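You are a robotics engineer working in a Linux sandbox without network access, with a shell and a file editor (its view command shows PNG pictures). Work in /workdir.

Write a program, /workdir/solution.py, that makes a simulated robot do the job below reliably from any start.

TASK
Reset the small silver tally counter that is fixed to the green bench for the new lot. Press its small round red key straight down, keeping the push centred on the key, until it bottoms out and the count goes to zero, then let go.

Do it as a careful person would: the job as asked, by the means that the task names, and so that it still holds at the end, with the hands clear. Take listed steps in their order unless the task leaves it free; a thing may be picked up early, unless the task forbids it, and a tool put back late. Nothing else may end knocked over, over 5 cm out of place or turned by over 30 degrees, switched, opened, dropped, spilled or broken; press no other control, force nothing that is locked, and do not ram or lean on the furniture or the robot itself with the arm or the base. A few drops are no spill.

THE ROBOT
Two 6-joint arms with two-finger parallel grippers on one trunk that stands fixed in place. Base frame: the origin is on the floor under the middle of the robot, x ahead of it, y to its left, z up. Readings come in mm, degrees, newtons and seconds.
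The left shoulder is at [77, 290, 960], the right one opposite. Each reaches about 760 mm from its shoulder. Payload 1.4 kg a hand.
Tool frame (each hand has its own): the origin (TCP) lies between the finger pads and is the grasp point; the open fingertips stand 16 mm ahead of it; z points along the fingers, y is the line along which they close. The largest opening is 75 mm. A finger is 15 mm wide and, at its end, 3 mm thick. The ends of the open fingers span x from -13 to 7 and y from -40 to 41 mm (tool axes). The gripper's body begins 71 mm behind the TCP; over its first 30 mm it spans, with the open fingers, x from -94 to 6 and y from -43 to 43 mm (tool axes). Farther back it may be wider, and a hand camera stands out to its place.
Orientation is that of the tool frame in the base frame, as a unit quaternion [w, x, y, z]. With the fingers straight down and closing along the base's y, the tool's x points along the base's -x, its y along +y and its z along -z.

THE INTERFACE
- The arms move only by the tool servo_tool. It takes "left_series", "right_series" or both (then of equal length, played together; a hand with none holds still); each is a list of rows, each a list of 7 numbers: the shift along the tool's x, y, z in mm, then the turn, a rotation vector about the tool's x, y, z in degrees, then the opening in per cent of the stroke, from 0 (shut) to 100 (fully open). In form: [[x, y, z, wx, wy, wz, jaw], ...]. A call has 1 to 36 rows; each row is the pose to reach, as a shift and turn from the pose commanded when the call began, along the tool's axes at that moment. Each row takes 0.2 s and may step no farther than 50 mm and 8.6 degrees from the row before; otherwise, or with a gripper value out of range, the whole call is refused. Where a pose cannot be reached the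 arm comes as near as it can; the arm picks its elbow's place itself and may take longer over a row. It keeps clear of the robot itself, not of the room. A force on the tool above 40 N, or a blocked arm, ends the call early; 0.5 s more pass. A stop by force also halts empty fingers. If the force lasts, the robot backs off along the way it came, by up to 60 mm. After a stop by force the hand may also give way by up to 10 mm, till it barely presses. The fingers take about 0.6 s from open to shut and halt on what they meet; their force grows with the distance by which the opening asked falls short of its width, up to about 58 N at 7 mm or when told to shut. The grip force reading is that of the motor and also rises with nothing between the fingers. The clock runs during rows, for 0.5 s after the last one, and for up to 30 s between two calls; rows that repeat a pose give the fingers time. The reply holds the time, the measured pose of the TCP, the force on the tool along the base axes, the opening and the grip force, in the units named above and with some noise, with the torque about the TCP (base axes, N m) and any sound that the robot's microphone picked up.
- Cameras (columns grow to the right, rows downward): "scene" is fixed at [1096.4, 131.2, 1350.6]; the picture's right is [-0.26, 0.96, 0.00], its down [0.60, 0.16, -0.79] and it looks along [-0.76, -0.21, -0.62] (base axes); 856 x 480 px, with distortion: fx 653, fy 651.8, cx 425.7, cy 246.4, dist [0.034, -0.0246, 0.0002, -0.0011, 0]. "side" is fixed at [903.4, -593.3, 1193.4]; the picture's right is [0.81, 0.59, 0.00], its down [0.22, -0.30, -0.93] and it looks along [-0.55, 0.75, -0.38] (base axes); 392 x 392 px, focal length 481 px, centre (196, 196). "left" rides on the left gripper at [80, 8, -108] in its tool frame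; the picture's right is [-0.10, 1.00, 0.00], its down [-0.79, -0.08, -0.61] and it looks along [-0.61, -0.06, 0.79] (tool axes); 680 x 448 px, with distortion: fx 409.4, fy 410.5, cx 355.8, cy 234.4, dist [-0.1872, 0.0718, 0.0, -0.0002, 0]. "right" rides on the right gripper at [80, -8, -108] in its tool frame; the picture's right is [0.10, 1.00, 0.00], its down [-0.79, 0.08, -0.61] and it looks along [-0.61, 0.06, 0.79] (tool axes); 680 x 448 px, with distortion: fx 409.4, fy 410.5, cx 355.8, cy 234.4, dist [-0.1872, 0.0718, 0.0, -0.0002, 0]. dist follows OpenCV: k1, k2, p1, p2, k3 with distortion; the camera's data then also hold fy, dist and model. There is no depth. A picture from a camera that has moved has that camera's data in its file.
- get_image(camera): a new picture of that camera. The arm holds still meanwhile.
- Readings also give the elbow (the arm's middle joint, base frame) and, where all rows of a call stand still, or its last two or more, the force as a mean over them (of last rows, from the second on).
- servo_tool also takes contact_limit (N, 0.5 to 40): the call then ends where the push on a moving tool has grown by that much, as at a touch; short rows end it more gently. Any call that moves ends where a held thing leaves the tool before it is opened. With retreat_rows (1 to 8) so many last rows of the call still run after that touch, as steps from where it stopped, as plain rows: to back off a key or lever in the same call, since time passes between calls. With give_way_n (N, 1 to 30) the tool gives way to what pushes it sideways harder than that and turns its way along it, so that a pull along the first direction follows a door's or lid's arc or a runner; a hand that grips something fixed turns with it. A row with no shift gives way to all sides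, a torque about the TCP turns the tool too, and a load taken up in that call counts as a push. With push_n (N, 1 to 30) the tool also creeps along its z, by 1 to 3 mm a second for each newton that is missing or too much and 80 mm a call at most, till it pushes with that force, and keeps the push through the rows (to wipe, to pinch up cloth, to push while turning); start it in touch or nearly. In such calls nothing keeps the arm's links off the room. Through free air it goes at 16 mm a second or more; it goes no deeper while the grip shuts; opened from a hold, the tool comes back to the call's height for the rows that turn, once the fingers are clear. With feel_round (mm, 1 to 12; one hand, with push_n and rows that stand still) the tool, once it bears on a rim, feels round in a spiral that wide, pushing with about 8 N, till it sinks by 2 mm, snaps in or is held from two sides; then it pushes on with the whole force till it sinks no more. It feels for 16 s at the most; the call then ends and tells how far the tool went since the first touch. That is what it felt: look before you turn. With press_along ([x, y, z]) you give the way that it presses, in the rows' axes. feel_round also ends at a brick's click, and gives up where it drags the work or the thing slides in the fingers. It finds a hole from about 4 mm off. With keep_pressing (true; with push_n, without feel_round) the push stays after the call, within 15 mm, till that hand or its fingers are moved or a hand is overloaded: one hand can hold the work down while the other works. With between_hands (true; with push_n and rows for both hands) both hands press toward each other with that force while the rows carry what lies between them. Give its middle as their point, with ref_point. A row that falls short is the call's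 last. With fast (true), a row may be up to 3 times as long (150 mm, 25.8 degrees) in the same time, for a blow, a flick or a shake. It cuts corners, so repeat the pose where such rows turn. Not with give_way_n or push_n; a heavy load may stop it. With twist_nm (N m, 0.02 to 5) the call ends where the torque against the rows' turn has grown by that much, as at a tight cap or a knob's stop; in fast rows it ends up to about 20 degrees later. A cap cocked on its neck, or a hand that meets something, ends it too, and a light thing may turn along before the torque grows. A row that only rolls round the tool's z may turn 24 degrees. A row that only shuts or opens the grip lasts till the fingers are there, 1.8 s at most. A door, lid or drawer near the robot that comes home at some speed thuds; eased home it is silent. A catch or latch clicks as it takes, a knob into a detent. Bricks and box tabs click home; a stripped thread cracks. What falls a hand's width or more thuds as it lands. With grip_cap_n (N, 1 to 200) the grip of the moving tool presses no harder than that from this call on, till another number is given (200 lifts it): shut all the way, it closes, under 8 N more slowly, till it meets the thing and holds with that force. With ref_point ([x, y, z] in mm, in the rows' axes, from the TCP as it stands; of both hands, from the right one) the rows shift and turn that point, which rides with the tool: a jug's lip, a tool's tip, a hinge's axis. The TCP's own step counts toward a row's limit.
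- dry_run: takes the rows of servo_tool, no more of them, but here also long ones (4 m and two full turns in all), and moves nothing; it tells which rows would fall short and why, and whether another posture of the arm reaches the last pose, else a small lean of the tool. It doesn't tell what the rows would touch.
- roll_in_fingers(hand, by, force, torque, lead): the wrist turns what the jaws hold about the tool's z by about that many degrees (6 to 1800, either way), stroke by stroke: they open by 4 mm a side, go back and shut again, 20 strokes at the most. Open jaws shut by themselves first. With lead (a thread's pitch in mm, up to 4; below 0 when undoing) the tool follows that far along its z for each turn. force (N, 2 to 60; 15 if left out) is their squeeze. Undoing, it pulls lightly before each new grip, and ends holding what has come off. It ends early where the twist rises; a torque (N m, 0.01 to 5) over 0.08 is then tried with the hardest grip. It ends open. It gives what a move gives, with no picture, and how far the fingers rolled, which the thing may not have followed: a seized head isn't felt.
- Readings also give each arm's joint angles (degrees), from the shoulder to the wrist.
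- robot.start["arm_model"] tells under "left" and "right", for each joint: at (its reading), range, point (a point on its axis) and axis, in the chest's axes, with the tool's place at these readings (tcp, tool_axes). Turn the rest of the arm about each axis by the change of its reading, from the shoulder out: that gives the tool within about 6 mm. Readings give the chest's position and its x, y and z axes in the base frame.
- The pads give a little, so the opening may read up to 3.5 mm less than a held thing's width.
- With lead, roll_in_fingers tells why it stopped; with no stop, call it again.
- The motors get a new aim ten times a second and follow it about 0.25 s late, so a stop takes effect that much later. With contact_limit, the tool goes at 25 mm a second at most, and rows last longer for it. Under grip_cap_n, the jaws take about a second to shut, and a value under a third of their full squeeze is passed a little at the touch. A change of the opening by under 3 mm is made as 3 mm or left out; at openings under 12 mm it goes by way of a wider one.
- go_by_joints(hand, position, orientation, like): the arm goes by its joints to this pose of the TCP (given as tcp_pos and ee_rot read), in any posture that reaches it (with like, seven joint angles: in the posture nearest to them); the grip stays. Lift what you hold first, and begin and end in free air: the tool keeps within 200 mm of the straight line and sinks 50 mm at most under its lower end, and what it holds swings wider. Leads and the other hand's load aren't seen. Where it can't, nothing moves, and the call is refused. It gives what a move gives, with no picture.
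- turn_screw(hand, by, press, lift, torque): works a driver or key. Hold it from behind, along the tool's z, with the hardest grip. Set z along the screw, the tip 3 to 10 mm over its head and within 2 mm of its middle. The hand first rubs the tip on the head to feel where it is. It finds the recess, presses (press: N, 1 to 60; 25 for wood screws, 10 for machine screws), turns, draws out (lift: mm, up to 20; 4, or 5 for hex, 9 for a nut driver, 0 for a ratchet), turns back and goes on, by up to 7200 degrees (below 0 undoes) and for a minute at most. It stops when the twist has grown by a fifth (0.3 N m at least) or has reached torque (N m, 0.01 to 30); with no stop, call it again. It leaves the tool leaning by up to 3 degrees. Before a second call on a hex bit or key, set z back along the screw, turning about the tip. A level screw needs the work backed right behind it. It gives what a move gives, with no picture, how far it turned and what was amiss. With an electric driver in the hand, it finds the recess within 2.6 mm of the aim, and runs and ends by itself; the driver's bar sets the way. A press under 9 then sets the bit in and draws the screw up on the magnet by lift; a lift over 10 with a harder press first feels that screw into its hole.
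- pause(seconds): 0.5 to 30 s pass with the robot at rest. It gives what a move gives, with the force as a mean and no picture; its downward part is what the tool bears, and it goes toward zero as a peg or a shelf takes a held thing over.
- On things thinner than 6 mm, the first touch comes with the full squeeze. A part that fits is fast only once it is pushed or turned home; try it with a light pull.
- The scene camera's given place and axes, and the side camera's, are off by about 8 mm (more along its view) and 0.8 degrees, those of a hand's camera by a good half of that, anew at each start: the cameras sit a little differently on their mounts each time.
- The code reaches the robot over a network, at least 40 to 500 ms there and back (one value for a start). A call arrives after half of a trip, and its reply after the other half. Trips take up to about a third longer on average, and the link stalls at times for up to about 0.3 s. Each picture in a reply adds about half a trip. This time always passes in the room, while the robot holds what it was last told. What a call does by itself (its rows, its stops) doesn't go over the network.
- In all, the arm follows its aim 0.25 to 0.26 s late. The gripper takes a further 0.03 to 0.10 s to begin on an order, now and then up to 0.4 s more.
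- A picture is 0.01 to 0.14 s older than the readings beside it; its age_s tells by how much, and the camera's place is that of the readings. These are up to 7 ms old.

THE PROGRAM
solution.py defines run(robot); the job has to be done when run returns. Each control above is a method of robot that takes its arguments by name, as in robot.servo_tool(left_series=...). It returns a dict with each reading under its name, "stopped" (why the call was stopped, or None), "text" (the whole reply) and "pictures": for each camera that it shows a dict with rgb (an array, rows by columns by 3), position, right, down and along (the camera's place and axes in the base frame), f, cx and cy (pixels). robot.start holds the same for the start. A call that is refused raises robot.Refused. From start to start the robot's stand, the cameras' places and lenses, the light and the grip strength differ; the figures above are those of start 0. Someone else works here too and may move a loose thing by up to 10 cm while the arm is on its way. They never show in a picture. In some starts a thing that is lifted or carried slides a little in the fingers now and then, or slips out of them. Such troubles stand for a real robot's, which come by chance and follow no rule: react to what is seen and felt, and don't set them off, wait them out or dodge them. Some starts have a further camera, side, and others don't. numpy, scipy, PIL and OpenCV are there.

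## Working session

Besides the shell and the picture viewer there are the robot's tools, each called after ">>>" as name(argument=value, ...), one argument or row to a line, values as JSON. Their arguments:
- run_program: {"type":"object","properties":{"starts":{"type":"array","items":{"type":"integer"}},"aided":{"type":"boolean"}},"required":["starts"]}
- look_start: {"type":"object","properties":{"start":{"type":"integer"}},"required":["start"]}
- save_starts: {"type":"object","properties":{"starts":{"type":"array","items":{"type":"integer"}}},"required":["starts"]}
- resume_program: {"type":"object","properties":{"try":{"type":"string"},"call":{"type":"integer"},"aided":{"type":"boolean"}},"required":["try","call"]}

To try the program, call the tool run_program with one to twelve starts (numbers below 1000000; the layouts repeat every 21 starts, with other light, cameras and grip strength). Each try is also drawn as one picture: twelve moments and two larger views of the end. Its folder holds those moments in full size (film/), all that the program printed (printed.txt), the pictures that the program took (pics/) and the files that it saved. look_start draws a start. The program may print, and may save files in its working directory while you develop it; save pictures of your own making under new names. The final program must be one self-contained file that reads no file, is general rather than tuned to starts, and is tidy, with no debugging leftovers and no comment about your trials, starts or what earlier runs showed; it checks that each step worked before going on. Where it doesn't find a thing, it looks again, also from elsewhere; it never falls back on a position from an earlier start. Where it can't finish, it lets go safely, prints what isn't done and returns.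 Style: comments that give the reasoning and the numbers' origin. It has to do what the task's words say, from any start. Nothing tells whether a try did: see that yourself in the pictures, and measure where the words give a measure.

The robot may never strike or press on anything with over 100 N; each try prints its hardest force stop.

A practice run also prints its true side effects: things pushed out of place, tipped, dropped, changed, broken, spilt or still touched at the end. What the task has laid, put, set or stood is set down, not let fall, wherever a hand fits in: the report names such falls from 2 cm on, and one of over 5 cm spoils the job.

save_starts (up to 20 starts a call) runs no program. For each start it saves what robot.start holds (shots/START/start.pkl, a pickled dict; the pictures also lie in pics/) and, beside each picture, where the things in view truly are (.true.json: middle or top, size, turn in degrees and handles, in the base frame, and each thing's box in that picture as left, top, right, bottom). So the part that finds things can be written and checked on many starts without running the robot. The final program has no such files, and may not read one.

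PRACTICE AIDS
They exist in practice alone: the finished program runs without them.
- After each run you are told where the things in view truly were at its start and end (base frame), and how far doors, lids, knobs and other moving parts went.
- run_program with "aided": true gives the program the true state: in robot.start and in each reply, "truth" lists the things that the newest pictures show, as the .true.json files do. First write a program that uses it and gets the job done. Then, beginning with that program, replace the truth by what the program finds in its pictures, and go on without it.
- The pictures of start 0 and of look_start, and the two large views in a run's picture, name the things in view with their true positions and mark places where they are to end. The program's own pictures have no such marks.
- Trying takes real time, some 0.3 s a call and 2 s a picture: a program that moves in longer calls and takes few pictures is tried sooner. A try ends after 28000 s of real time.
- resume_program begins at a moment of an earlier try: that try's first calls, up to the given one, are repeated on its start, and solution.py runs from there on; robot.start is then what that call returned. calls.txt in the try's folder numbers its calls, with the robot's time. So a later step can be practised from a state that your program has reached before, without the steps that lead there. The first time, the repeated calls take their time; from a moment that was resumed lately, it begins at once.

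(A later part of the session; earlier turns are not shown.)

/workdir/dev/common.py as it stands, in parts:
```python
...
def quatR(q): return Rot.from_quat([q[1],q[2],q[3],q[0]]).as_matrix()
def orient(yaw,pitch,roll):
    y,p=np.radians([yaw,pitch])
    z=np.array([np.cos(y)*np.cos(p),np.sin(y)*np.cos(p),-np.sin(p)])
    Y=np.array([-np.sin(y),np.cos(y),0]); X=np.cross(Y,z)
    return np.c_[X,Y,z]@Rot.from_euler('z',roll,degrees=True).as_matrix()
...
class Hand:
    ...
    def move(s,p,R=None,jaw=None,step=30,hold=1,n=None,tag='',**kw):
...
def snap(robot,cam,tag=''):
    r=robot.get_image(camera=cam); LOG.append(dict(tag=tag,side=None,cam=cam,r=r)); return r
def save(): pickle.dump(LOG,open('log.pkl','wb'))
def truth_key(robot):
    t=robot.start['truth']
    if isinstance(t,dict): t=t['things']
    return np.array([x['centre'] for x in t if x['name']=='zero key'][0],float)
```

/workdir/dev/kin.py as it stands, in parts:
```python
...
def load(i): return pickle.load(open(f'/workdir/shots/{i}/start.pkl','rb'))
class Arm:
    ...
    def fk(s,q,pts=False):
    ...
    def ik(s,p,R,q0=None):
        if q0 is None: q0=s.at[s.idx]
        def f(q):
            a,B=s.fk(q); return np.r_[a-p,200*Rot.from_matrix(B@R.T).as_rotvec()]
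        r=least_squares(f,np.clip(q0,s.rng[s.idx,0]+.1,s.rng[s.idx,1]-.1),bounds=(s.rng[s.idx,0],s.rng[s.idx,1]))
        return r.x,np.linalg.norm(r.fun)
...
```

```bash
cd /workdir; cat > dev/fitk.py <<'E'
import sys;sys.path.insert(0,'/workdir/dev')
from kin import *
from common import quatR
L=pickle.load(open(sys.argv[1],'rb')); A=Arm(load(int(sys.argv[2])),'right')
def jac(A,q):
    p,R=A.fk(q);J=np.zeros((6,6))
    for j in range(6):
        d=np.zeros(6);d[j]=1e-3;p2,R2=A.fk(q+d)
        J[:3,j]=(p2-p)/1000/np.radians(1e-3);J[3:,j]=Rot.from_matrix(R2@R.T).as_rotvec()/np.radians(1e-3)
    return J
D=[];T=[]
np.set_printoptions(precision=2,suppress=True,linewidth=200)
for e in L:
    if e['side']!='right':continue
    r=e['r'];q=np.array(r['right_joint angles'])[A.idx]
    p,R=A.fk(q); 
    qm,_=A.ik(np.array(r['right_tcp_pos']),quatR(r['right_ee_rot']),q)
    qc,_=A.ik(*e['cmd'],q)
    tau=jac(A,q).T@np.r_[r['right_force'],r['right_ft_torque']]
    D.append(qc-q);T.append(tau)
    print(e['tag'],p-r['right_tcp_pos'],'qc',qc,'dq',qc-q,'tau',tau)
D=np.array(D);T=np.array(T)
for j in range(6): print(j,np.polyfit(np.radians(D[:,j]),T[:,j],1),np.corrcoef(D[:,j],T[:,j])[0,1])
E
python3 dev/fitk.py runs/005_start1/log.pkl 1
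```

```text
look [ 0.13 -0.1  -0.13] qc [23.78 55.02 33.17 46.83 91.65  1.65] dq [ 0.08  1.12 -1.53  0.33 -0.35 -0.45] tau [-0.34  0.94  1.89  2.    0.09  0.02]
look2 [-0.05  0.13 -0.74] qc [19.52 55.49 52.41 17.1  88.43 43.89] dq [-0.28  0.69  0.01 -0.3  -0.17  0.39] tau [ 0.15 -0.87 -0.92 -0.54  0.01  0.03]
shut [0.17 0.13 0.13] qc [19.52 55.49 52.41 17.1  88.43 43.89] dq [-0.28  0.69 -0.09  0.   -0.17  0.19] tau [ 0.25 -1.08 -0.6  -0.19 -0.09  0.05]
hover [-0.15  0.56  0.17] qc [18.46 69.84 41.37  6.82 87.36 43.59] dq [-0.24  1.04 -0.03 -0.38  0.66 -0.11] tau [ 0.36 -0.53 -0.51 -0.29 -0.1   0.03]
wait [-0.1   0.61  0.54] qc [18.46 69.84 41.37  6.82 87.36 43.59] dq [-0.24  1.04 -0.03 -0.38  0.56 -0.11] tau [ 1.09 -0.67  0.1   0.36 -0.48 -0.01]
wait [-0.1   0.61  0.54] qc [18.46 69.84 41.37  6.82 87.36 43.59] dq [-0.24  1.04 -0.03 -0.38  0.56 -0.11] tau [-0.27 -1.07 -0.24  0.16 -0.15 -0.02]
wait [-0.1   0.61  0.54] qc [18.46 69.84 41.37  6.82 87.36 43.59] dq [-0.24  1.04 -0.03 -0.38  0.56 -0.11] tau [ 0.94 -0.62  0.19  0.43 -0.45  0.02]
wait [-0.1   0.61  0.54] qc [18.46 69.84 41.37  6.82 87.36 43.59] dq [-0.24  1.04 -0.03 -0.38  0.56 -0.11] tau [ 0.2  -0.99 -0.21  0.18 -0.24 -0.01]
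ax2 -2 [-0.1   0.82  0.83] qc [18.46 69.96 41.58  6.49 87.36 43.59] dq [-0.24  0.96  0.18 -0.21  0.56 -0.11] tau [ 0.33 -0.91 -0.34  0.01 -0.23  0.03]
ax2 -2 [ 0.12 -0.25  0.21] qc [18.46 70.09 41.78  6.15 87.36 43.59] dq [-0.14  0.89 -0.02 -0.15  0.56 -0.01] tau [ 0.66 -0.1   1.51  1.46 -0.59 -0.06]
ax2 -2 [ 0.45 -0.25  0.89] qc [18.46 70.22 41.98  5.83 87.36 43.59] dq [-0.14  0.62  0.38 -0.37  0.46 -0.11] tau [-0.43 -0.5  -0.63 -0.41  0.11  0.1 ]
ax2 -2 [ 0.19 -0.27  0.03] qc [18.46 70.36 42.16  5.5  87.36 43.59] dq [-0.14  0.66  0.56 -0.8   0.46 -0.11] tau [-0.05  0.13  1.03  0.97 -0.27 -0.07]
ax2 -2 [0.22 0.14 0.23] qc [18.46 70.5  42.34  5.18 87.36 43.59] dq [-0.14  0.8   0.74 -1.02  0.46 -0.01] tau [ 0.8  -1.16 -0.44  0.01 -0.32  0.1 ]
ax2 -2 [ 0.06  0.13 -0.11] qc [18.46 70.64 42.51  4.87 87.36 43.59] dq [-0.14  0.94  0.81 -1.23  0.46 -0.01] tau [-0.66 -1.54 -0.85 -0.28  0.    0.03]
ax2 +2 [0.12 0.14 0.23] qc [18.46 70.5  42.34  5.18 87.36 43.59] dq [-0.14  0.8   0.74 -1.02  0.46 -0.01] tau [ 0.12 -0.76 -0.27  0.03 -0.17  0.04]
ax2 +2 [-0.17 -0.09 -0.2 ] qc [18.46 70.36 42.16  5.5  87.36 43.59] dq [-0.14  0.66  0.16 -0.5   0.46 -0.01] tau [ 0.46 -0.92  0.2   0.5  -0.36 -0.01]
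ax2 +2 [ 0.12 -0.13  0.32] qc [18.46 70.22 41.98  5.83 87.36 43.59] dq [-0.14  0.52  0.08 -0.17  0.46 -0.11] tau [ 0.37  0.23  1.18  1.06 -0.35 -0.1 ]
ax2 +2 [0.02 0.01 0.07] qc [18.46 70.09 41.78  6.15 87.36 43.59] dq [-0.14  0.39 -0.12  0.15  0.46 -0.01] tau [ 0.26  0.2   0.56  0.46 -0.19 -0.07]
ax2 +2 [-0.14  0.06 -0.21] qc [18.46 69.96 41.58  6.49 87.36 43.59] dq [-0.14  0.26 -0.32  0.29  0.46 -0.01] tau [ 0.36  0.85  1.    0.67 -0.24 -0.04]
ax2 +2 [ 0.19 -0.24  0.19] qc [18.46 69.84 41.37  6.82 87.36 43.59] dq [-0.14  0.14 -0.33  0.32  0.36 -0.01] tau [ 0.7   0.4   1.12  0.92 -0.38 -0.06]
ax2 +2 [ 0.26 -0.41 -0.15] qc [18.46 69.72 41.15  7.16 87.36 43.59] dq [-0.14  0.02 -0.55  0.56  0.36 -0.01] tau [-0.6   1.44  1.6   1.03 -0.02 -0.15]
ax2 +2 [ 0.19 -0.47 -0.14] qc [18.46 69.6  40.92  7.51 87.36 43.59] dq [-0.14 -0.1  -0.78  0.71  0.36 -0.01] tau [-0.38  0.61  0.94  0.68 -0.04 -0.12]
ax2 +2 [-0.32  0.16 -0.13] qc [18.46 69.49 40.68  7.86 87.36 43.59] dq [-0.14 -0.21 -0.72  0.66  0.46 -0.01] tau [ 0.23  0.99  1.27  0.87 -0.22 -0.11]
ax2 +2 [ 0.11 -0.37 -0.76] qc [18.46 69.39 40.43  8.21 87.36 43.59] dq [-0.14 -0.31 -0.47  0.31  0.36 -0.01] tau [-0.13  0.36  0.27  0.13 -0.03 -0.03]
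ax2 +2 [ 0.47 -0.21  0.34] qc [18.46 69.29 40.17  8.57 87.36 43.59] dq [-0.14 -0.41 -0.13  0.27  0.36 -0.01] tau [ 0.69  1.82  1.71  1.03 -0.28 -0.09]
ax2 +2 [ 0.29 -0.11 -0.44] qc [18.46 69.2  39.9   8.93 87.36 43.59] dq [-0.14 -0.5  -0.5   0.63  0.36 -0.01] tau [-0.18  0.81  0.38  0.05  0.06 -0.01]
ax2 -2 [ 0.29 -0.35 -0.29] qc [18.46 69.29 40.17  8.57 87.36 43.59] dq [-0.14 -0.41 -0.23  0.27  0.36 -0.11] tau [ 0.73  0.15  0.25  0.19 -0.24  0.01]
ax2 -2 [ 0.29 -0.11 -0.14] qc [18.46 69.39 40.43  8.21 87.36 43.59] dq [-0.14 -0.31  0.03 -0.09  0.36 -0.01] tau [ 0.9  -0.13  0.13  0.18 -0.3   0.03]
ax2 -2 [ 0.29 -0.25 -0.09] qc [18.46 69.49 40.68  7.86 87.36 43.59] dq [-0.14 -0.21  0.28 -0.44  0.36 -0.11] tau [ 0.17 -0.22 -0.38 -0.3  -0.05  0.06]
ax2 -2 [-0.   -0.17 -0.09] qc [18.46 69.6  40.92  7.51 87.36 43.59] dq [-0.14 -0.1   0.12 -0.39  0.36 -0.01] tau [-0.03 -0.43  0.13  0.28 -0.12  0.01]
ax2 -2 [-0.24  0.19 -0.4 ] qc [18.46 69.72 41.15  7.16 87.36 43.59] dq [-0.14  0.02  0.35 -0.54  0.36 -0.01] tau [ 0.59 -1.22 -0.69 -0.24 -0.24  0.13]
ax2 -2 [-0.13 -0.15 -0.26] qc [18.46 69.84 41.37  6.82 87.36 43.59] dq [-0.14  0.14  0.57 -0.88  0.36 -0.11] tau [-0.38 -0.04  0.15  0.19  0.    0.03]
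ax0 -2 [-0.27 -0.17 -0.43] qc [18.52 68.98 43.07  5.97 87.42 43.62] dq [-0.08 -0.52  0.17 -0.33  0.42  0.02] tau [-0.38 -0.53 -1.07 -0.81  0.21  0.08]
ax0 -2 [-0.17  0.62  0.13] qc [18.58 68.17 44.68  5.17 87.47 43.65] dq [-0.12 -1.23  0.88 -0.63  0.37 -0.05] tau [-0.77 -0.17 -1.83 -1.63  0.51  0.14]
ax0 -2 [-0.25  0.15  0.23] qc [18.65 67.4  46.22  4.41 87.53 43.68] dq [-0.05 -1.5   1.22 -0.99  0.43 -0.02] tau [-0.64  0.13 -1.04 -0.97  0.32  0.09]
ax0 -2 [ 0.18 -0.08  0.47] qc [18.71 66.66 47.68  3.68 87.59 43.71] dq [ 0.01 -1.44  1.18 -0.92  0.49  0.01] tau [-0.63 -0.6  -1.53 -1.16  0.31  0.11]
ax0 -2 [-0.32  0.66 -0.04] qc [18.77 65.95 49.09  2.99 87.64 43.74] dq [-0.03 -1.25  0.59 -0.61  0.34  0.04] tau [-0.66 -0.05 -2.03 -1.72  0.53  0.12]
ax0 -2 [0.07 0.05 0.75] qc [18.84 65.26 50.44  2.32 87.7  43.77] dq [ 0.04 -1.44  1.04 -0.88  0.4   0.07] tau [-0.04  0.37 -0.97 -0.91  0.23  0.06]
ax0 +2 [-0.18  0.3  -0.24] qc [18.77 65.95 49.09  2.99 87.64 43.74] dq [-0.03 -0.85 -0.31 -0.21  0.34  0.04] tau [ 0.54  1.44  0.53  0.08 -0.03  0.02]
ax0 +2 [-0.08  0.02 -0.6 ] qc [18.71 66.66 47.68  3.68 87.59 43.71] dq [ 0.01 -0.24 -0.52 -0.02  0.29  0.01] tau [ 0.63  1.49  1.64  1.02 -0.24 -0.09]
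ax0 +2 [-0.22  0.13  0.02] qc [18.65 67.4  46.22  4.41 87.53 43.68] dq [-0.05  0.5  -0.68  0.31  0.33 -0.02] tau [ 0.56  1.03  1.76  1.24 -0.38 -0.15]
ax0 +2 [0.3  0.15 0.76] qc [18.58 68.17 44.68  5.17 87.47 43.65] dq [-0.12  0.87 -0.62  0.47  0.17 -0.05] tau [ 0.51  1.27  3.04  2.33 -0.59 -0.22]
ax0 +2 [ 0.1   0.06 -0.39] qc [18.52 68.98 43.07  5.97 87.42 43.62] dq [-0.08  0.78 -0.63  0.47  0.22  0.02] tau [ 0.68  0.29  1.44  1.23 -0.43 -0.09]
ax0 +2 [-0.01 -0.07  0.21] qc [18.46 69.84 41.37  6.82 87.36 43.59] dq [-0.14  1.04 -0.83  0.52  0.16 -0.01] tau [ 0.49 -0.02  1.29  1.22 -0.43 -0.06]
ax0 +2 [0.01 0.17 0.72] qc [18.4  70.75 39.55  7.73 87.31 43.56] dq [-0.2   0.95 -0.55  0.13  0.11 -0.04] tau [ 0.17  0.03  1.33  1.3  -0.4  -0.11]
ax0 +2 [0.07 0.03 0.77] qc [18.33 71.72 37.6   8.7  87.25 43.54] dq [-0.27  1.12 -0.9   0.1   0.05 -0.06] tau [ 0.59 -0.07  1.03  1.08 -0.41 -0.07]
ax0 +2 [ 0.14 -0.39 -0.05] qc [18.27 72.79 35.48  9.77 87.2  43.51] dq [-0.23  1.19 -1.22  0.07  0.2  -0.09] tau [-0.01  0.25  1.32  1.31 -0.34 -0.07]
ax0 +2 [ 0.17  0.1  -0.04] qc [18.21 73.96 33.13 10.95 87.15 43.48] dq [-0.29  1.16 -1.17 -0.15  0.25 -0.02] tau [ 0.63 -0.26  0.81  1.03 -0.45 -0.06]
ax0 +2 [-0.04 -0.22 -0.48] qc [18.15 75.29 30.45 12.3  87.09 43.45] dq [-0.25  0.69 -0.25 -0.9   0.39  0.05] tau [ 0.37  0.1   1.12  1.32 -0.44 -0.12]
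ax0 +2 [ 0.26 -0.44  0.2 ] qc [18.09 76.88 27.25 13.91 87.04 43.42] dq [-0.21  1.38 -1.55 -0.29  0.44  0.12] tau [ 1.29 -0.1   0.79  1.07 -0.56 -0.08]
ax0 -2 [-0.15  0.25  0.15] qc [18.15 75.29 30.45 12.3  87.09 43.45] dq [-0.25 -0.01  0.75 -1.    0.39  0.15] tau [-0.29 -1.27 -1.2  -0.8   0.11  0.02]
ax0 -2 [-0.29  0.37 -0.4 ] qc [18.21 73.96 33.13 10.95 87.15 43.48] dq [-0.19 -1.04  0.33 -0.55  0.45  0.18] tau [ 0.03  0.32 -0.48 -0.68  0.16  0.05]
ax0 -2 [-0.12  0.16  0.08] qc [18.27 72.79 35.48  9.77 87.2  43.51] dq [-0.13 -1.31  0.78 -0.73  0.4   0.21] tau [-0.46  0.   -0.92 -1.    0.29  0.11]
ax0 -2 [-0.14 -0.35 -0.89] qc [18.33 71.72 37.6   8.7  87.25 43.54] dq [-0.07 -1.18  0.4  -0.6   0.35  0.24] tau [-0.3   0.19 -0.93 -1.04  0.27  0.06]
ax0 -2 [-0.25  0.1  -0.46] qc [18.4  70.75 39.55  7.73 87.31 43.56] dq [-0.1  -1.35  0.85 -0.87  0.31  0.26] tau [-0.45 -0.58 -1.48 -1.27  0.32  0.14]
ax0 -2 [ 0.07  0.33 -0.02] qc [18.46 69.84 41.37  6.82 87.36 43.59] dq [-0.04 -1.26  0.67 -0.68  0.36  0.29] tau [-0.49 -0.73 -1.68 -1.4   0.34  0.14]
ax1 -2 [-0.15  0.05 -0.06] qc [18.27 69.55 41.94  6.54 87.2  43.51] dq [-0.13 -1.35  0.64 -0.56  0.3   0.21] tau [-0.16  0.32 -0.68 -0.75  0.24  0.03]
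ax1 -2 [ 0.2  -0.04  0.04] qc [18.08 69.27 42.5   6.27 87.03 43.42] dq [-0.22 -1.43  0.8  -0.63  0.13  0.12] tau [-0.08 -0.78 -1.76 -1.41  0.3   0.12]
ax1 -2 [0.18 0.35 0.37] qc [17.9  68.99 43.04  6.   86.87 43.33] dq [-0.3  -1.31  0.64 -0.6  -0.03  0.03] tau [-0.23 -0.36 -1.67 -1.45  0.38  0.17]
ax1 -2 [-0.29 -0.18 -0.76] qc [17.71 68.73 43.57  5.75 86.7  43.24] dq [-0.29 -1.47  0.87 -0.75 -0.1  -0.06] tau [-0.47  0.54 -0.54 -0.67  0.34  0.09]
ax1 -2 [-0.07  0.22  0.34] qc [17.52 68.47 44.08  5.5  86.54 43.15] dq [-0.28 -1.43  0.98 -0.8  -0.26 -0.15] tau [-0.63  0.32 -1.09 -1.11  0.47  0.1 ]
ax1 -2 [-0.16  0.36 -0.25] qc [17.33 68.22 44.58  5.26 86.37 43.06] dq [-0.27 -1.38  0.88 -0.64 -0.33 -0.14] tau [-0.67  0.36 -1.24 -1.23  0.56  0.14]
ax1 +2 [-0.01 -0.72 -0.92] qc [17.52 68.47 44.08  5.5  86.54 43.15] dq [-0.08 -1.23  0.38 -0.5  -0.26 -0.05] tau [ 0.01  0.77  0.81  0.5  -0.06 -0.05]
ax1 +2 [ 0.16 -0.46 -0.55] qc [17.71 68.73 43.57  5.75 86.7  43.24] dq [ 0.01 -0.97 -0.03 -0.25 -0.1   0.04] tau [-0.05  1.45  1.56  1.   -0.04 -0.11]
ax1 +2 [-0.08 -0.44 -0.6 ] qc [17.9  68.99 43.04  6.   86.87 43.33] dq [ 0.1  -0.71 -0.56  0.    0.07  0.03] tau [-0.59  1.57  1.24  0.67  0.11 -0.12]
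ax1 +2 [-0.03  0.23  0.22] qc [18.08 69.27 42.5   6.27 87.03 43.42] dq [ 0.18 -0.43 -0.6   0.17  0.23  0.12] tau [-0.48  1.03  1.07  0.66  0.02 -0.12]
ax1 +2 [ 0.47 -0.08  0.68] qc [18.27 69.55 41.94  6.54 87.2  43.51] dq [ 0.27 -0.15 -0.76  0.44  0.3   0.21] tau [-0.2   0.72  1.21  0.9  -0.17 -0.14]
ax1 +2 [0.18 0.11 0.58] qc [18.46 69.84 41.37  6.82 87.36 43.59] dq [ 0.26  0.14 -1.23  0.62  0.36  0.29] tau [ 0.65  1.55  2.11  1.46 -0.39 -0.17]
ax1 +2 [-0.42  0.49 -0.74] qc [18.64 70.13 40.78  7.11 87.53 43.68] dq [ 0.24  0.33 -0.92  0.51  0.43  0.38] tau [-0.1   1.1   1.54  1.1  -0.2  -0.17]
ax1 +2 [-0.14 -0.21 -0.5 ] qc [18.83 70.44 40.16  7.41 87.69 43.77] dq [ 0.23  0.64 -1.24  0.61  0.39  0.37] tau [ 0.19  0.86  1.4   1.07 -0.23 -0.14]
ax1 +2 [ 0.07 -0.49 -0.53] qc [19.02 70.76 39.53  7.72 87.86 43.86] dq [ 0.22  0.96 -1.47  0.62  0.36  0.36] tau [ 0.42  0.01  0.88  0.85 -0.34 -0.13]
ax1 +2 [ 0.43 -0.26  0.2 ] qc [19.2  71.09 38.88  8.05 88.02 43.94] dq [ 0.2   0.89 -0.62  0.45  0.32  0.34] tau [-0.19  0.34  2.19  2.07 -0.47 -0.28]
ax1 +2 [-0.42  0.3  -0.76] qc [19.38 71.43 38.2   8.38 88.18 44.03] dq [ 0.08  1.13 -1.2   0.68  0.38  0.33] tau [ 0.27 -0.05  0.92  0.93 -0.32 -0.1 ]
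ax1 +2 [-0.11  0.48 -0.31] qc [19.57 71.78 37.5   8.73 88.34 44.12] dq [ 0.07  0.98 -0.9   0.63  0.34  0.32] tau [ 0.03  1.    1.78  1.44 -0.26 -0.21]
ax1 -2 [ 0.02  0.28 -0.38] qc [19.38 71.43 38.2   8.38 88.18 44.03] dq [-0.02  0.63 -0.2   0.28  0.28  0.23] tau [ 0.18  0.02  0.95  0.95 -0.29 -0.11]
ax1 -2 [ 0.05 -0.04 -0.04] qc [19.2  71.09 38.88  8.05 88.02 43.94] dq [-0.1   0.39  0.38 -0.05  0.12  0.14] tau [-0.1  -0.87 -0.29  0.03 -0.03 -0.  ]
ax1 -2 [-0.05  0.1  -0.65] qc [19.02 70.76 39.53  7.72 87.86 43.86] dq [-0.18  0.06  0.73 -0.28 -0.04  0.06] tau [-0.02 -0.3  -0.46 -0.35  0.06  0.04]
ax1 -2 [ 0.07 -0.33 -0.75] qc [18.83 70.44 40.16  7.41 87.69 43.77] dq [-0.27 -0.26  0.26 -0.29 -0.21  0.07] tau [ 0.49 -0.1   0.55  0.59 -0.2   0.  ]
ax1 -2 [ 0.43 -0.23  0.92] qc [18.64 70.13 40.78  7.11 87.53 43.68] dq [-0.36 -0.47  0.68 -0.39 -0.27 -0.02] tau [ 0.3  -0.75 -0.55 -0.25 -0.02  0.09]
ax1 -2 [-0.21  0.5  -0.24] qc [18.46 69.84 41.37  6.82 87.36 43.59] dq [-0.34 -0.76  0.97 -0.58 -0.34 -0.11] tau [ 0.22 -0.31 -0.87 -0.73  0.14  0.05]
0 [-27.67   0.03] -0.14646656700626245
1 [-9.3   0.08] -0.18623213880426578
2 [-72.89   0.2 ] -0.7915321144754657
3 [72.12  0.47] 0.6900108673722699
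4 [-20.4    0.01] -0.302690305828637
5 [-9.38 -0.01] -0.2523008611727583
```

View /workdir/runs/005_start1/pics/017_left.png

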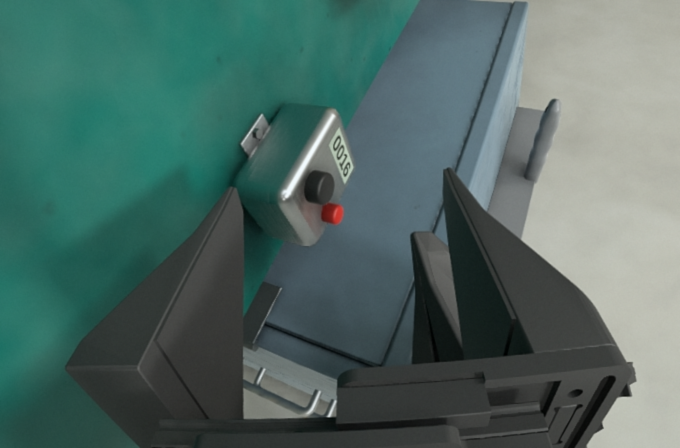

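View /workdir/runs/005_start1/pics/018_right.png

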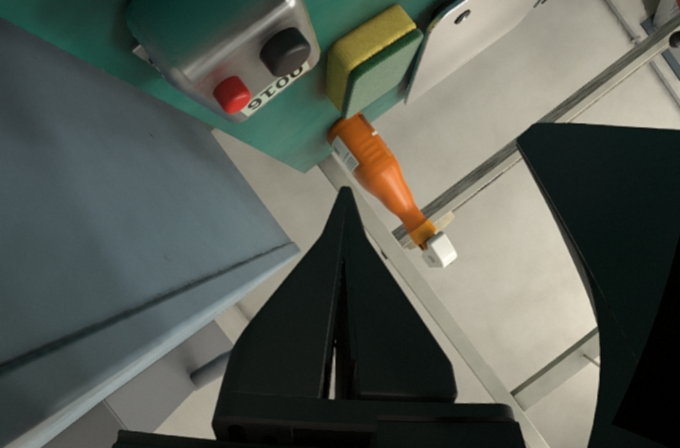

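View /workdir/runs/005_start1/pics/002_right.png

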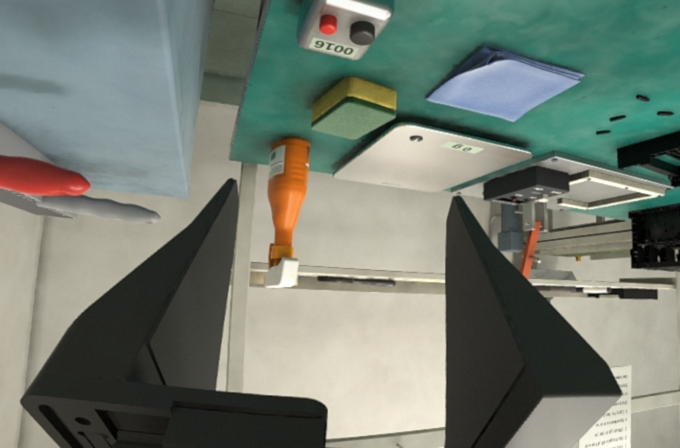

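```bash
cd /workdir; cat dev/common.py > solution.py; cat >> solution.py <<'E'
def run(robot):
    key=truth_key(robot)+[0,0,4]
    R=Hand(robot,'right'); L=Hand(robot,'left')
    yaw=np.degrees(np.arctan2(key[1]+300,key[0]-60))
    u=np.array([np.cos(np.radians(yaw)),np.sin(np.radians(yaw)),0]);z=np.array([0,0,1.])
    R.move(key-170*u+150*z,orient(yaw,65,0),100,tag='look'); snap(robot,'right','look')
    R.move(key-60*u+100*z,orient(yaw,52,30),100,tag='look2'); snap(robot,'right','look2')
    R.move(key-10*u+70*z,orient(yaw,45,45),100,tag='look3'); snap(robot,'right','look3')
    R.move(key+5*u+60*z,orient(yaw,40,45),100,tag='look4'); snap(robot,'right','look4')
    R.move(key+5*u+60*z,orient(yaw,40,45),0,hold=4,tag='shut'); snap(robot,'right','shut')
    R.move(key-5*u+35*z,orient(yaw,38,45),0,tag='low'); snap(robot,'right','low')
    R.move(key-60*u+100*z,orient(yaw,45,0),0,tag='up')
    R.move([450,-250,1000],orient(10,60,0),0,tag='away')
    yl=np.degrees(np.arctan2(key[1]-300,key[0]-60))
    ul=np.array([np.cos(np.radians(yl)),np.sin(np.radians(yl)),0])
    L.move(key-100*ul+130*z,orient(yl,55,0),100,tag='L1'); snap(robot,'left','L1')
    L.move(key-30*ul+70*z+[0,20,0],orient(yl,45,60),100,tag='L2'); snap(robot,'left','L2')
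    L.move(key+[0,30,75],orient(yl+5,42,105),100,tag='L3'); snap(robot,'left','L3')
    L.move(key+[0,50,70],orient(yl+10,35,110),100,tag='L4'); snap(robot,'left','L4')
    save()
E
```

```text
(no output)
```

>>> run_program(
  starts=[2,5],
  aided=true,
)

```text
start 2: the program ran to its end; ended at 26 s after 22 calls; force stops 0; side effects: none; picture: runs/006_start2/film.png
truly, at the start (base frame, mm): zero key middle [687.0, -34.0, 824.0], slid to -0.0 (shut 0.0, open 5.0); count key middle [687.0, -9.0, 824.0], slid to -0.0 (shut 0.0, open 5.0); top drawer middle [576.0, 225.0, 650.0], slid to 0.0 (shut 0.0, open 380.0)
truly, at the end (base frame, mm): zero key middle [687.0, -34.0, 824.0], slid to -0.0 (shut 0.0, open 5.0); count key middle [687.0, -9.0, 824.0], slid to -0.0 (shut 0.0, open 5.0); blue wiping cloth middle [765.0, 180.0, 783.0], its own corners [[701.0, 237.0, 781.0], [700.0, 231.0, 783.0], [703.0, 231.0, 784.0], [706.0, 236.0, 786.0]], 27% lying open; sponge middle [870.0, 50.0, 796.0]; hand brush middle [720.0, -310.0, 919.0], turned -87.0 degrees; kitchen scale tare button middle [908.0, 155.0, 799.0], slid to -0.0 (shut 0.0, open 2.0); enamel mug middle [710.0, -570.0, 920.0], turned 110.0 degrees; kitchen scale middle [1020.0, 230.0, 789.0], turned -90.0 degrees
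truly, parts that move: zero key slides from 0 (shut) to 5 (open) mm: -0 at the start, -0 to -0 on the way, -0 at the end; count key slides from 0 (shut) to 5 (open) mm: -0 at the start, -0 to -0 on the way, -0 at the end; top drawer slides from 0 (shut) to 380 (open) mm: 0 at the start, 0 to 0 on the way, 0 at the end; kitchen scale tare button slides from 0 (shut) to 2 (open) mm: -0 at the start, -0 to -0 on the way, -0 at the end; middle drawer slides from 0 (shut) to 380 (open) mm: 0 at the start, 0 to 0 on the way, 0 at the end
look right cmd [ 530.5 -100.4  978. ] err [0.2 0.3 3.1] rot [ 0.2 -0.4 -0.4] F [-12.5, -5.2, -4.9] q [23.0, 44.7, 0.0, 43.0, 66.9, 90.2, 0.4] None [] [('zero key', -0.0), ('count key', -0.0)]
look2 right cmd [631.8 -57.4 928. ] err [-0.4  0.2  1.9] rot [ 0.1 -0.3  0.4] F [1.7, 1.0, 1.7] q [20.7, 66.9, 0.0, 18.8, 56.1, 88.4, 27.8] None [] [('zero key', -0.0), ('count key', -0.0)]
look3 right cmd [677.8 -37.9 898. ] err [-18.4  -5.7  13.4] rot [-4.2  0.4  4. ] F [-3.3, -0.9, 0.5] q [20.3, 71.3, 0.0, 17.3, 48.4, 88.1, 37.6] None [] [('zero key', -0.0), ('count key', -0.0)]
look4 right cmd [691.6 -32.  888. ] err [-17.8  -5.4  -1. ] rot [-4.2  1.1  3.8] F [9.1, 3.1, 0.0] q [20.2, 66.7, 0.0, 34.8, 31.2, 87.4, 38.0] None [] [('zero key', -0.0), ('count key', -0.0)]
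shut right cmd [691.6 -32.  888. ] err [-18.   -6.5   0.5] rot [-4.1  1.2  3.8] F [-4.1, -1.1, -1.2] q [20.0, 66.7, 0.0, 34.4, 31.7, 87.1, 37.9] None [] [('zero key', -0.0), ('count key', -0.0)]
low right cmd [682.4 -36.  863. ] err [-17.7  -9.8  -6.9] rot [-4.2  1.9  3.5] F [8.6, 4.8, -1.5] q [19.6, 61.2, 0.0, 53.3, 17.0, 86.7, 38.2] None [] [('zero key', -0.0), ('count key', -0.0)]
up right cmd [631.8 -57.4 928. ] err [-15.5 -10.4  -1.7] rot [-3.7  1.5  3.6] F [6.7, 2.8, -1.5] q [22.8, 49.9, 0.0, 52.9, 35.1, 89.4, -4.6] None [] [('zero key', -0.0), ('count key', -0.0)]
away right cmd [ 450. -250. 1000.] err [  2.2 -14.5  23.9] rot [-3.8  0.7  3.4] F [4.0, 0.3, 1.2] q [5.9, 10.1, 0.0, 85.5, 55.6, 89.5, -8.3] None [] [('zero key', -0.0), ('count key', -0.0)]
L1 left cmd [598.7  13.  958. ] err [-47.   12.9   8.4] rot [1.  4.5 4.4] F [-3.9, 0.3, -0.5] q [29.3, 60.2, 0.0, 19.2, 70.2, 91.8, 5.4] None [] [('zero key', -0.0), ('count key', -0.0)]
L2 left cmd [6.605e+02 1.000e-01 8.980e+02] err [-50.6  25.2 -10.1] rot [1.7 5.8 4.6] F [10.2, -6.2, 0.8] q [30.9, 54.0, 0.0, 55.7, 31.5, 93.9, -53.5] None [] [('zero key', -0.0), ('count key', -0.0)]
L3 left cmd [687.  -4. 903.] err [-49.2  26.2  -9.9] rot [1.1 5.8 4.4] F [4.6, -3.0, 0.3] q [31.6, 54.0, 0.0, 61.3, 23.2, 97.9, -94.6] None [] [('zero key', -0.0), ('count key', -0.0)]
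L4 left cmd [687.  16. 898.] err [-52.  24. -13.] rot [1.3 6.1 4. ] F [5.6, -3.0, -1.8] q [31.6, 50.0, 0.0, 76.2, 6.4, 102.8, -97.9] None [] [('zero key', -0.0), ('count key', -0.0)]

start 5: the program ran to its end; ended at 27 s after 22 calls; force stops 0; side effects: none; picture: runs/006_start5/film.png
truly, at the start (base frame, mm): zero key middle [687.0, -34.0, 824.0], slid to -0.0 (shut 0.0, open 5.0); count key middle [687.0, -9.0, 824.0], slid to -0.0 (shut 0.0, open 5.0); top drawer middle [576.0, 225.0, 650.0], slid to 0.0 (shut 0.0, open 380.0)
truly, at the end (base frame, mm): zero key middle [687.0, -34.0, 824.0], slid to -0.0 (shut 0.0, open 5.0); count key middle [687.0, -9.0, 824.0], slid to -0.0 (shut 0.0, open 5.0); blue wiping cloth middle [765.0, 180.0, 783.0], its own corners [[701.0, 237.0, 781.0], [700.0, 231.0, 783.0], [703.0, 231.0, 784.0], [706.0, 236.0, 786.0]], 27% lying open; sponge middle [870.0, 50.0, 796.0]; hand brush middle [720.0, -310.0, 919.0], turned -87.0 degrees; plastic offcut middle [700.0, 331.0, 783.0], turned -87.0 degrees; kitchen scale tare button middle [908.0, 155.0, 799.0], slid to -0.0 (shut 0.0, open 2.0); plastic offcut middle [749.0, 355.0, 783.0], turned -23.0 degrees; plastic offcut middle [710.0, 391.0, 783.0], turned -63.0 degrees; plastic offcut middle [789.0, 380.0, 783.0], turned -39.0 degrees; enamel mug middle [710.0, -570.0, 920.0], turned 110.0 degrees; small spray bottle middle [1070.0, 15.0, 892.0], turned 170.0 degrees
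truly, parts that move: zero key slides from 0 (shut) to 5 (open) mm: -0 at the start, -0 to -0 on the way, -0 at the end; count key slides from 0 (shut) to 5 (open) mm: -0 at the start, -0 to -0 on the way, -0 at the end; top drawer slides from 0 (shut) to 380 (open) mm: 0 at the start, 0 to 0 on the way, 0 at the end; kitchen scale tare button slides from 0 (shut) to 2 (open) mm: -0 at the start, -0 to -0 on the way, -0 at the end; small spray bottle trigger turns from 0 (shut) to 20 (open) degrees: -0 at the start, -0 to -0 on the way, -0 at the end; middle drawer slides from 0 (shut) to 380 (open) mm: 0 at the start, 0 to 0 on the way, 0 at the end
look right cmd [ 530.5 -100.4  978. ] err [-2.6 -0.7  2.6] rot [-0.2  0.  -0.5] F [-7.9, -3.2, -2.4] q [23.1, 44.2, 0.0, 44.0, 66.9, 90.5, 0.5] None [] [('zero key', -0.0), ('count key', -0.0)]
look2 right cmd [631.8 -57.4 928. ] err [-1.5  0.7  9.1] rot [-0.1 -0.8  0.4] F [-4.3, -2.5, 0.0] q [20.9, 66.2, 0.0, 18.5, 56.5, 88.7, 27.8] None [] [('zero key', -0.0), ('count key', -0.0)]
look3 right cmd [677.8 -37.9 898. ] err [-12.1  -3.5  12. ] rot [-2.4 -0.1  2.1] F [-3.9, -1.2, 2.0] q [20.2, 72.2, 0.0, 16.7, 46.9, 88.2, 39.9] None [] [('zero key', -0.0), ('count key', -0.0)]
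look4 right cmd [691.6 -32.  888. ] err [-14.4  -3.8 -11.7] rot [-2.9  1.9  2.2] F [0.4, 0.4, -1.6] q [20.1, 69.2, 0.0, 32.3, 31.6, 87.6, 40.1] None [] [('zero key', -0.0), ('count key', -0.0)]
shut right cmd [691.6 -32.  888. ] err [-12.1  -3.3  -3.8] rot [-2.5  1.4  2.1] F [-1.3, -0.2, -1.4] q [20.1, 69.3, 0.0, 30.7, 32.3, 87.5, 40.4] None [] [('zero key', -0.0), ('count key', -0.0)]
low right cmd [682.4 -36.  863. ] err [-13.9  -6.2 -13. ] rot [-2.7  2.   1.8] F [2.6, 1.8, -2.7] q [19.8, 62.5, 0.0, 52.6, 15.8, 87.3, 40.4] None [] [('zero key', -0.0), ('count key', -0.0)]
up right cmd [631.8 -57.4 928. ] err [-9.6 -6.5 -7. ] rot [-2.1  1.6  1.7] F [-0.8, -0.7, -2.4] q [22.8, 51.5, 0.0, 51.5, 34.2, 89.6, -2.2] None [] [('zero key', -0.0), ('count key', -0.0)]
away right cmd [ 450. -250. 1000.] err [ 0.8 -7.7 11.8] rot [-2.2  0.1  1.7] F [4.0, 1.0, 1.5] q [6.5, 9.0, 0.0, 89.9, 51.6, 89.2, -5.6] None [] [('zero key', -0.0), ('count key', -0.0)]
L1 left cmd [598.7  13.  958. ] err [-49.6  13.5  16.4] rot [0.7 4.3 4.7] F [-1.1, -0.1, 0.9] q [29.3, 59.4, 0.0, 18.8, 71.0, 91.9, 5.8] None [] [('zero key', -0.0), ('count key', -0.0)]
L2 left cmd [6.605e+02 1.000e-01 8.980e+02] err [-54.5  26.3  -6.2] rot [1.4 6.4 5.3] F [10.7, -7.3, 0.4] q [31.0, 53.1, 0.0, 56.1, 32.3, 94.0, -52.6] None [] [('zero key', -0.0), ('count key', -0.0)]
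L3 left cmd [687.  -4. 903.] err [-56.7  27.7 -12. ] rot [1.3 6.7 4.8] F [2.6, -0.8, -0.4] q [31.9, 52.8, 0.0, 63.3, 23.3, 98.2, -93.8] None [] [('zero key', -0.0), ('count key', -0.0)]
L4 left cmd [687.  16. 898.] err [-58.6  26.3 -13.7] rot [1.6 6.9 4.6] F [4.9, -3.7, -1.1] q [31.8, 48.8, 0.0, 77.8, 6.9, 103.4, -97.2] None [] [('zero key', -0.0), ('count key', -0.0)]
```

```bash
cd /workdir; python3 - <<'E'
import pickle,numpy as np,cv2
for s in (2,5):
    L=pickle.load(open(f'runs/006_start{s}/log.pkl','rb'))
    if s==2:
        for e in L:
            if e['tag'] in('look2','look3') and e['side']: print([l for l in e['r']['text'].split('\n') if not l.startswith(('left_','right_','chest'))], e['r'].keys())
    ims=[]
    for e in L:
        if e['side'] is None:
            im=e['r']['pictures'][e['cam']]['rgb'][:,:,::-1].copy();cv2.putText(im,e['tag'],(5,25),0,0.9,(0,255,255),2);ims.append(im)
    ims=ims[:6]+ims[7:]
    cv2.imwrite(f'dev/v{s}.png',np.vstack([np.hstack(ims[k:k+3]) for k in range(0,9,3)]))
E
```

```text
['t: 4.6', "right joints allow a turn about the tool's z of: [90.0, 0.0]"] dict_keys(['stopped', 'text', 't', 'left_tcp_pos', 'left_ee_rot', 'left_force', 'left_ft_torque', 'left_grip_width', 'left_grasp_force', 'left_joint angles', 'left_elbow', 'right_tcp_pos', 'right_ee_rot', 'right_force', 'right_ft_torque', 'right_grip_width', 'right_grasp_force', 'right_joint angles', 'right_elbow', "right joints allow a turn about the tool's z of", 'chest position', 'chest axes', 'truth', 'pictures'])
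['t: 5.9', 'right hand out of reach, approached as far as the arm can: row 3 (row 3: the arm is stretched; short by 21.0 mm and 5.0 degrees)', "right joints allow a turn about the tool's z of: [80.0, 0.0]"] dict_keys(['stopped', 'text', 't', 'left_tcp_pos', 'left_ee_rot', 'left_force', 'left_ft_torque', 'left_grip_width', 'left_grasp_force', 'left_joint angles', 'left_elbow', 'right_tcp_pos', 'right_ee_rot', 'right_force', 'right_ft_torque', 'right_grip_width', 'right_grasp_force', 'right_joint angles', 'right_elbow', 'right hand out of reach, approached as far as the arm can', "right joints allow a turn about the tool's z of", 'chest position', 'chest axes', 'truth', 'pictures'])
```

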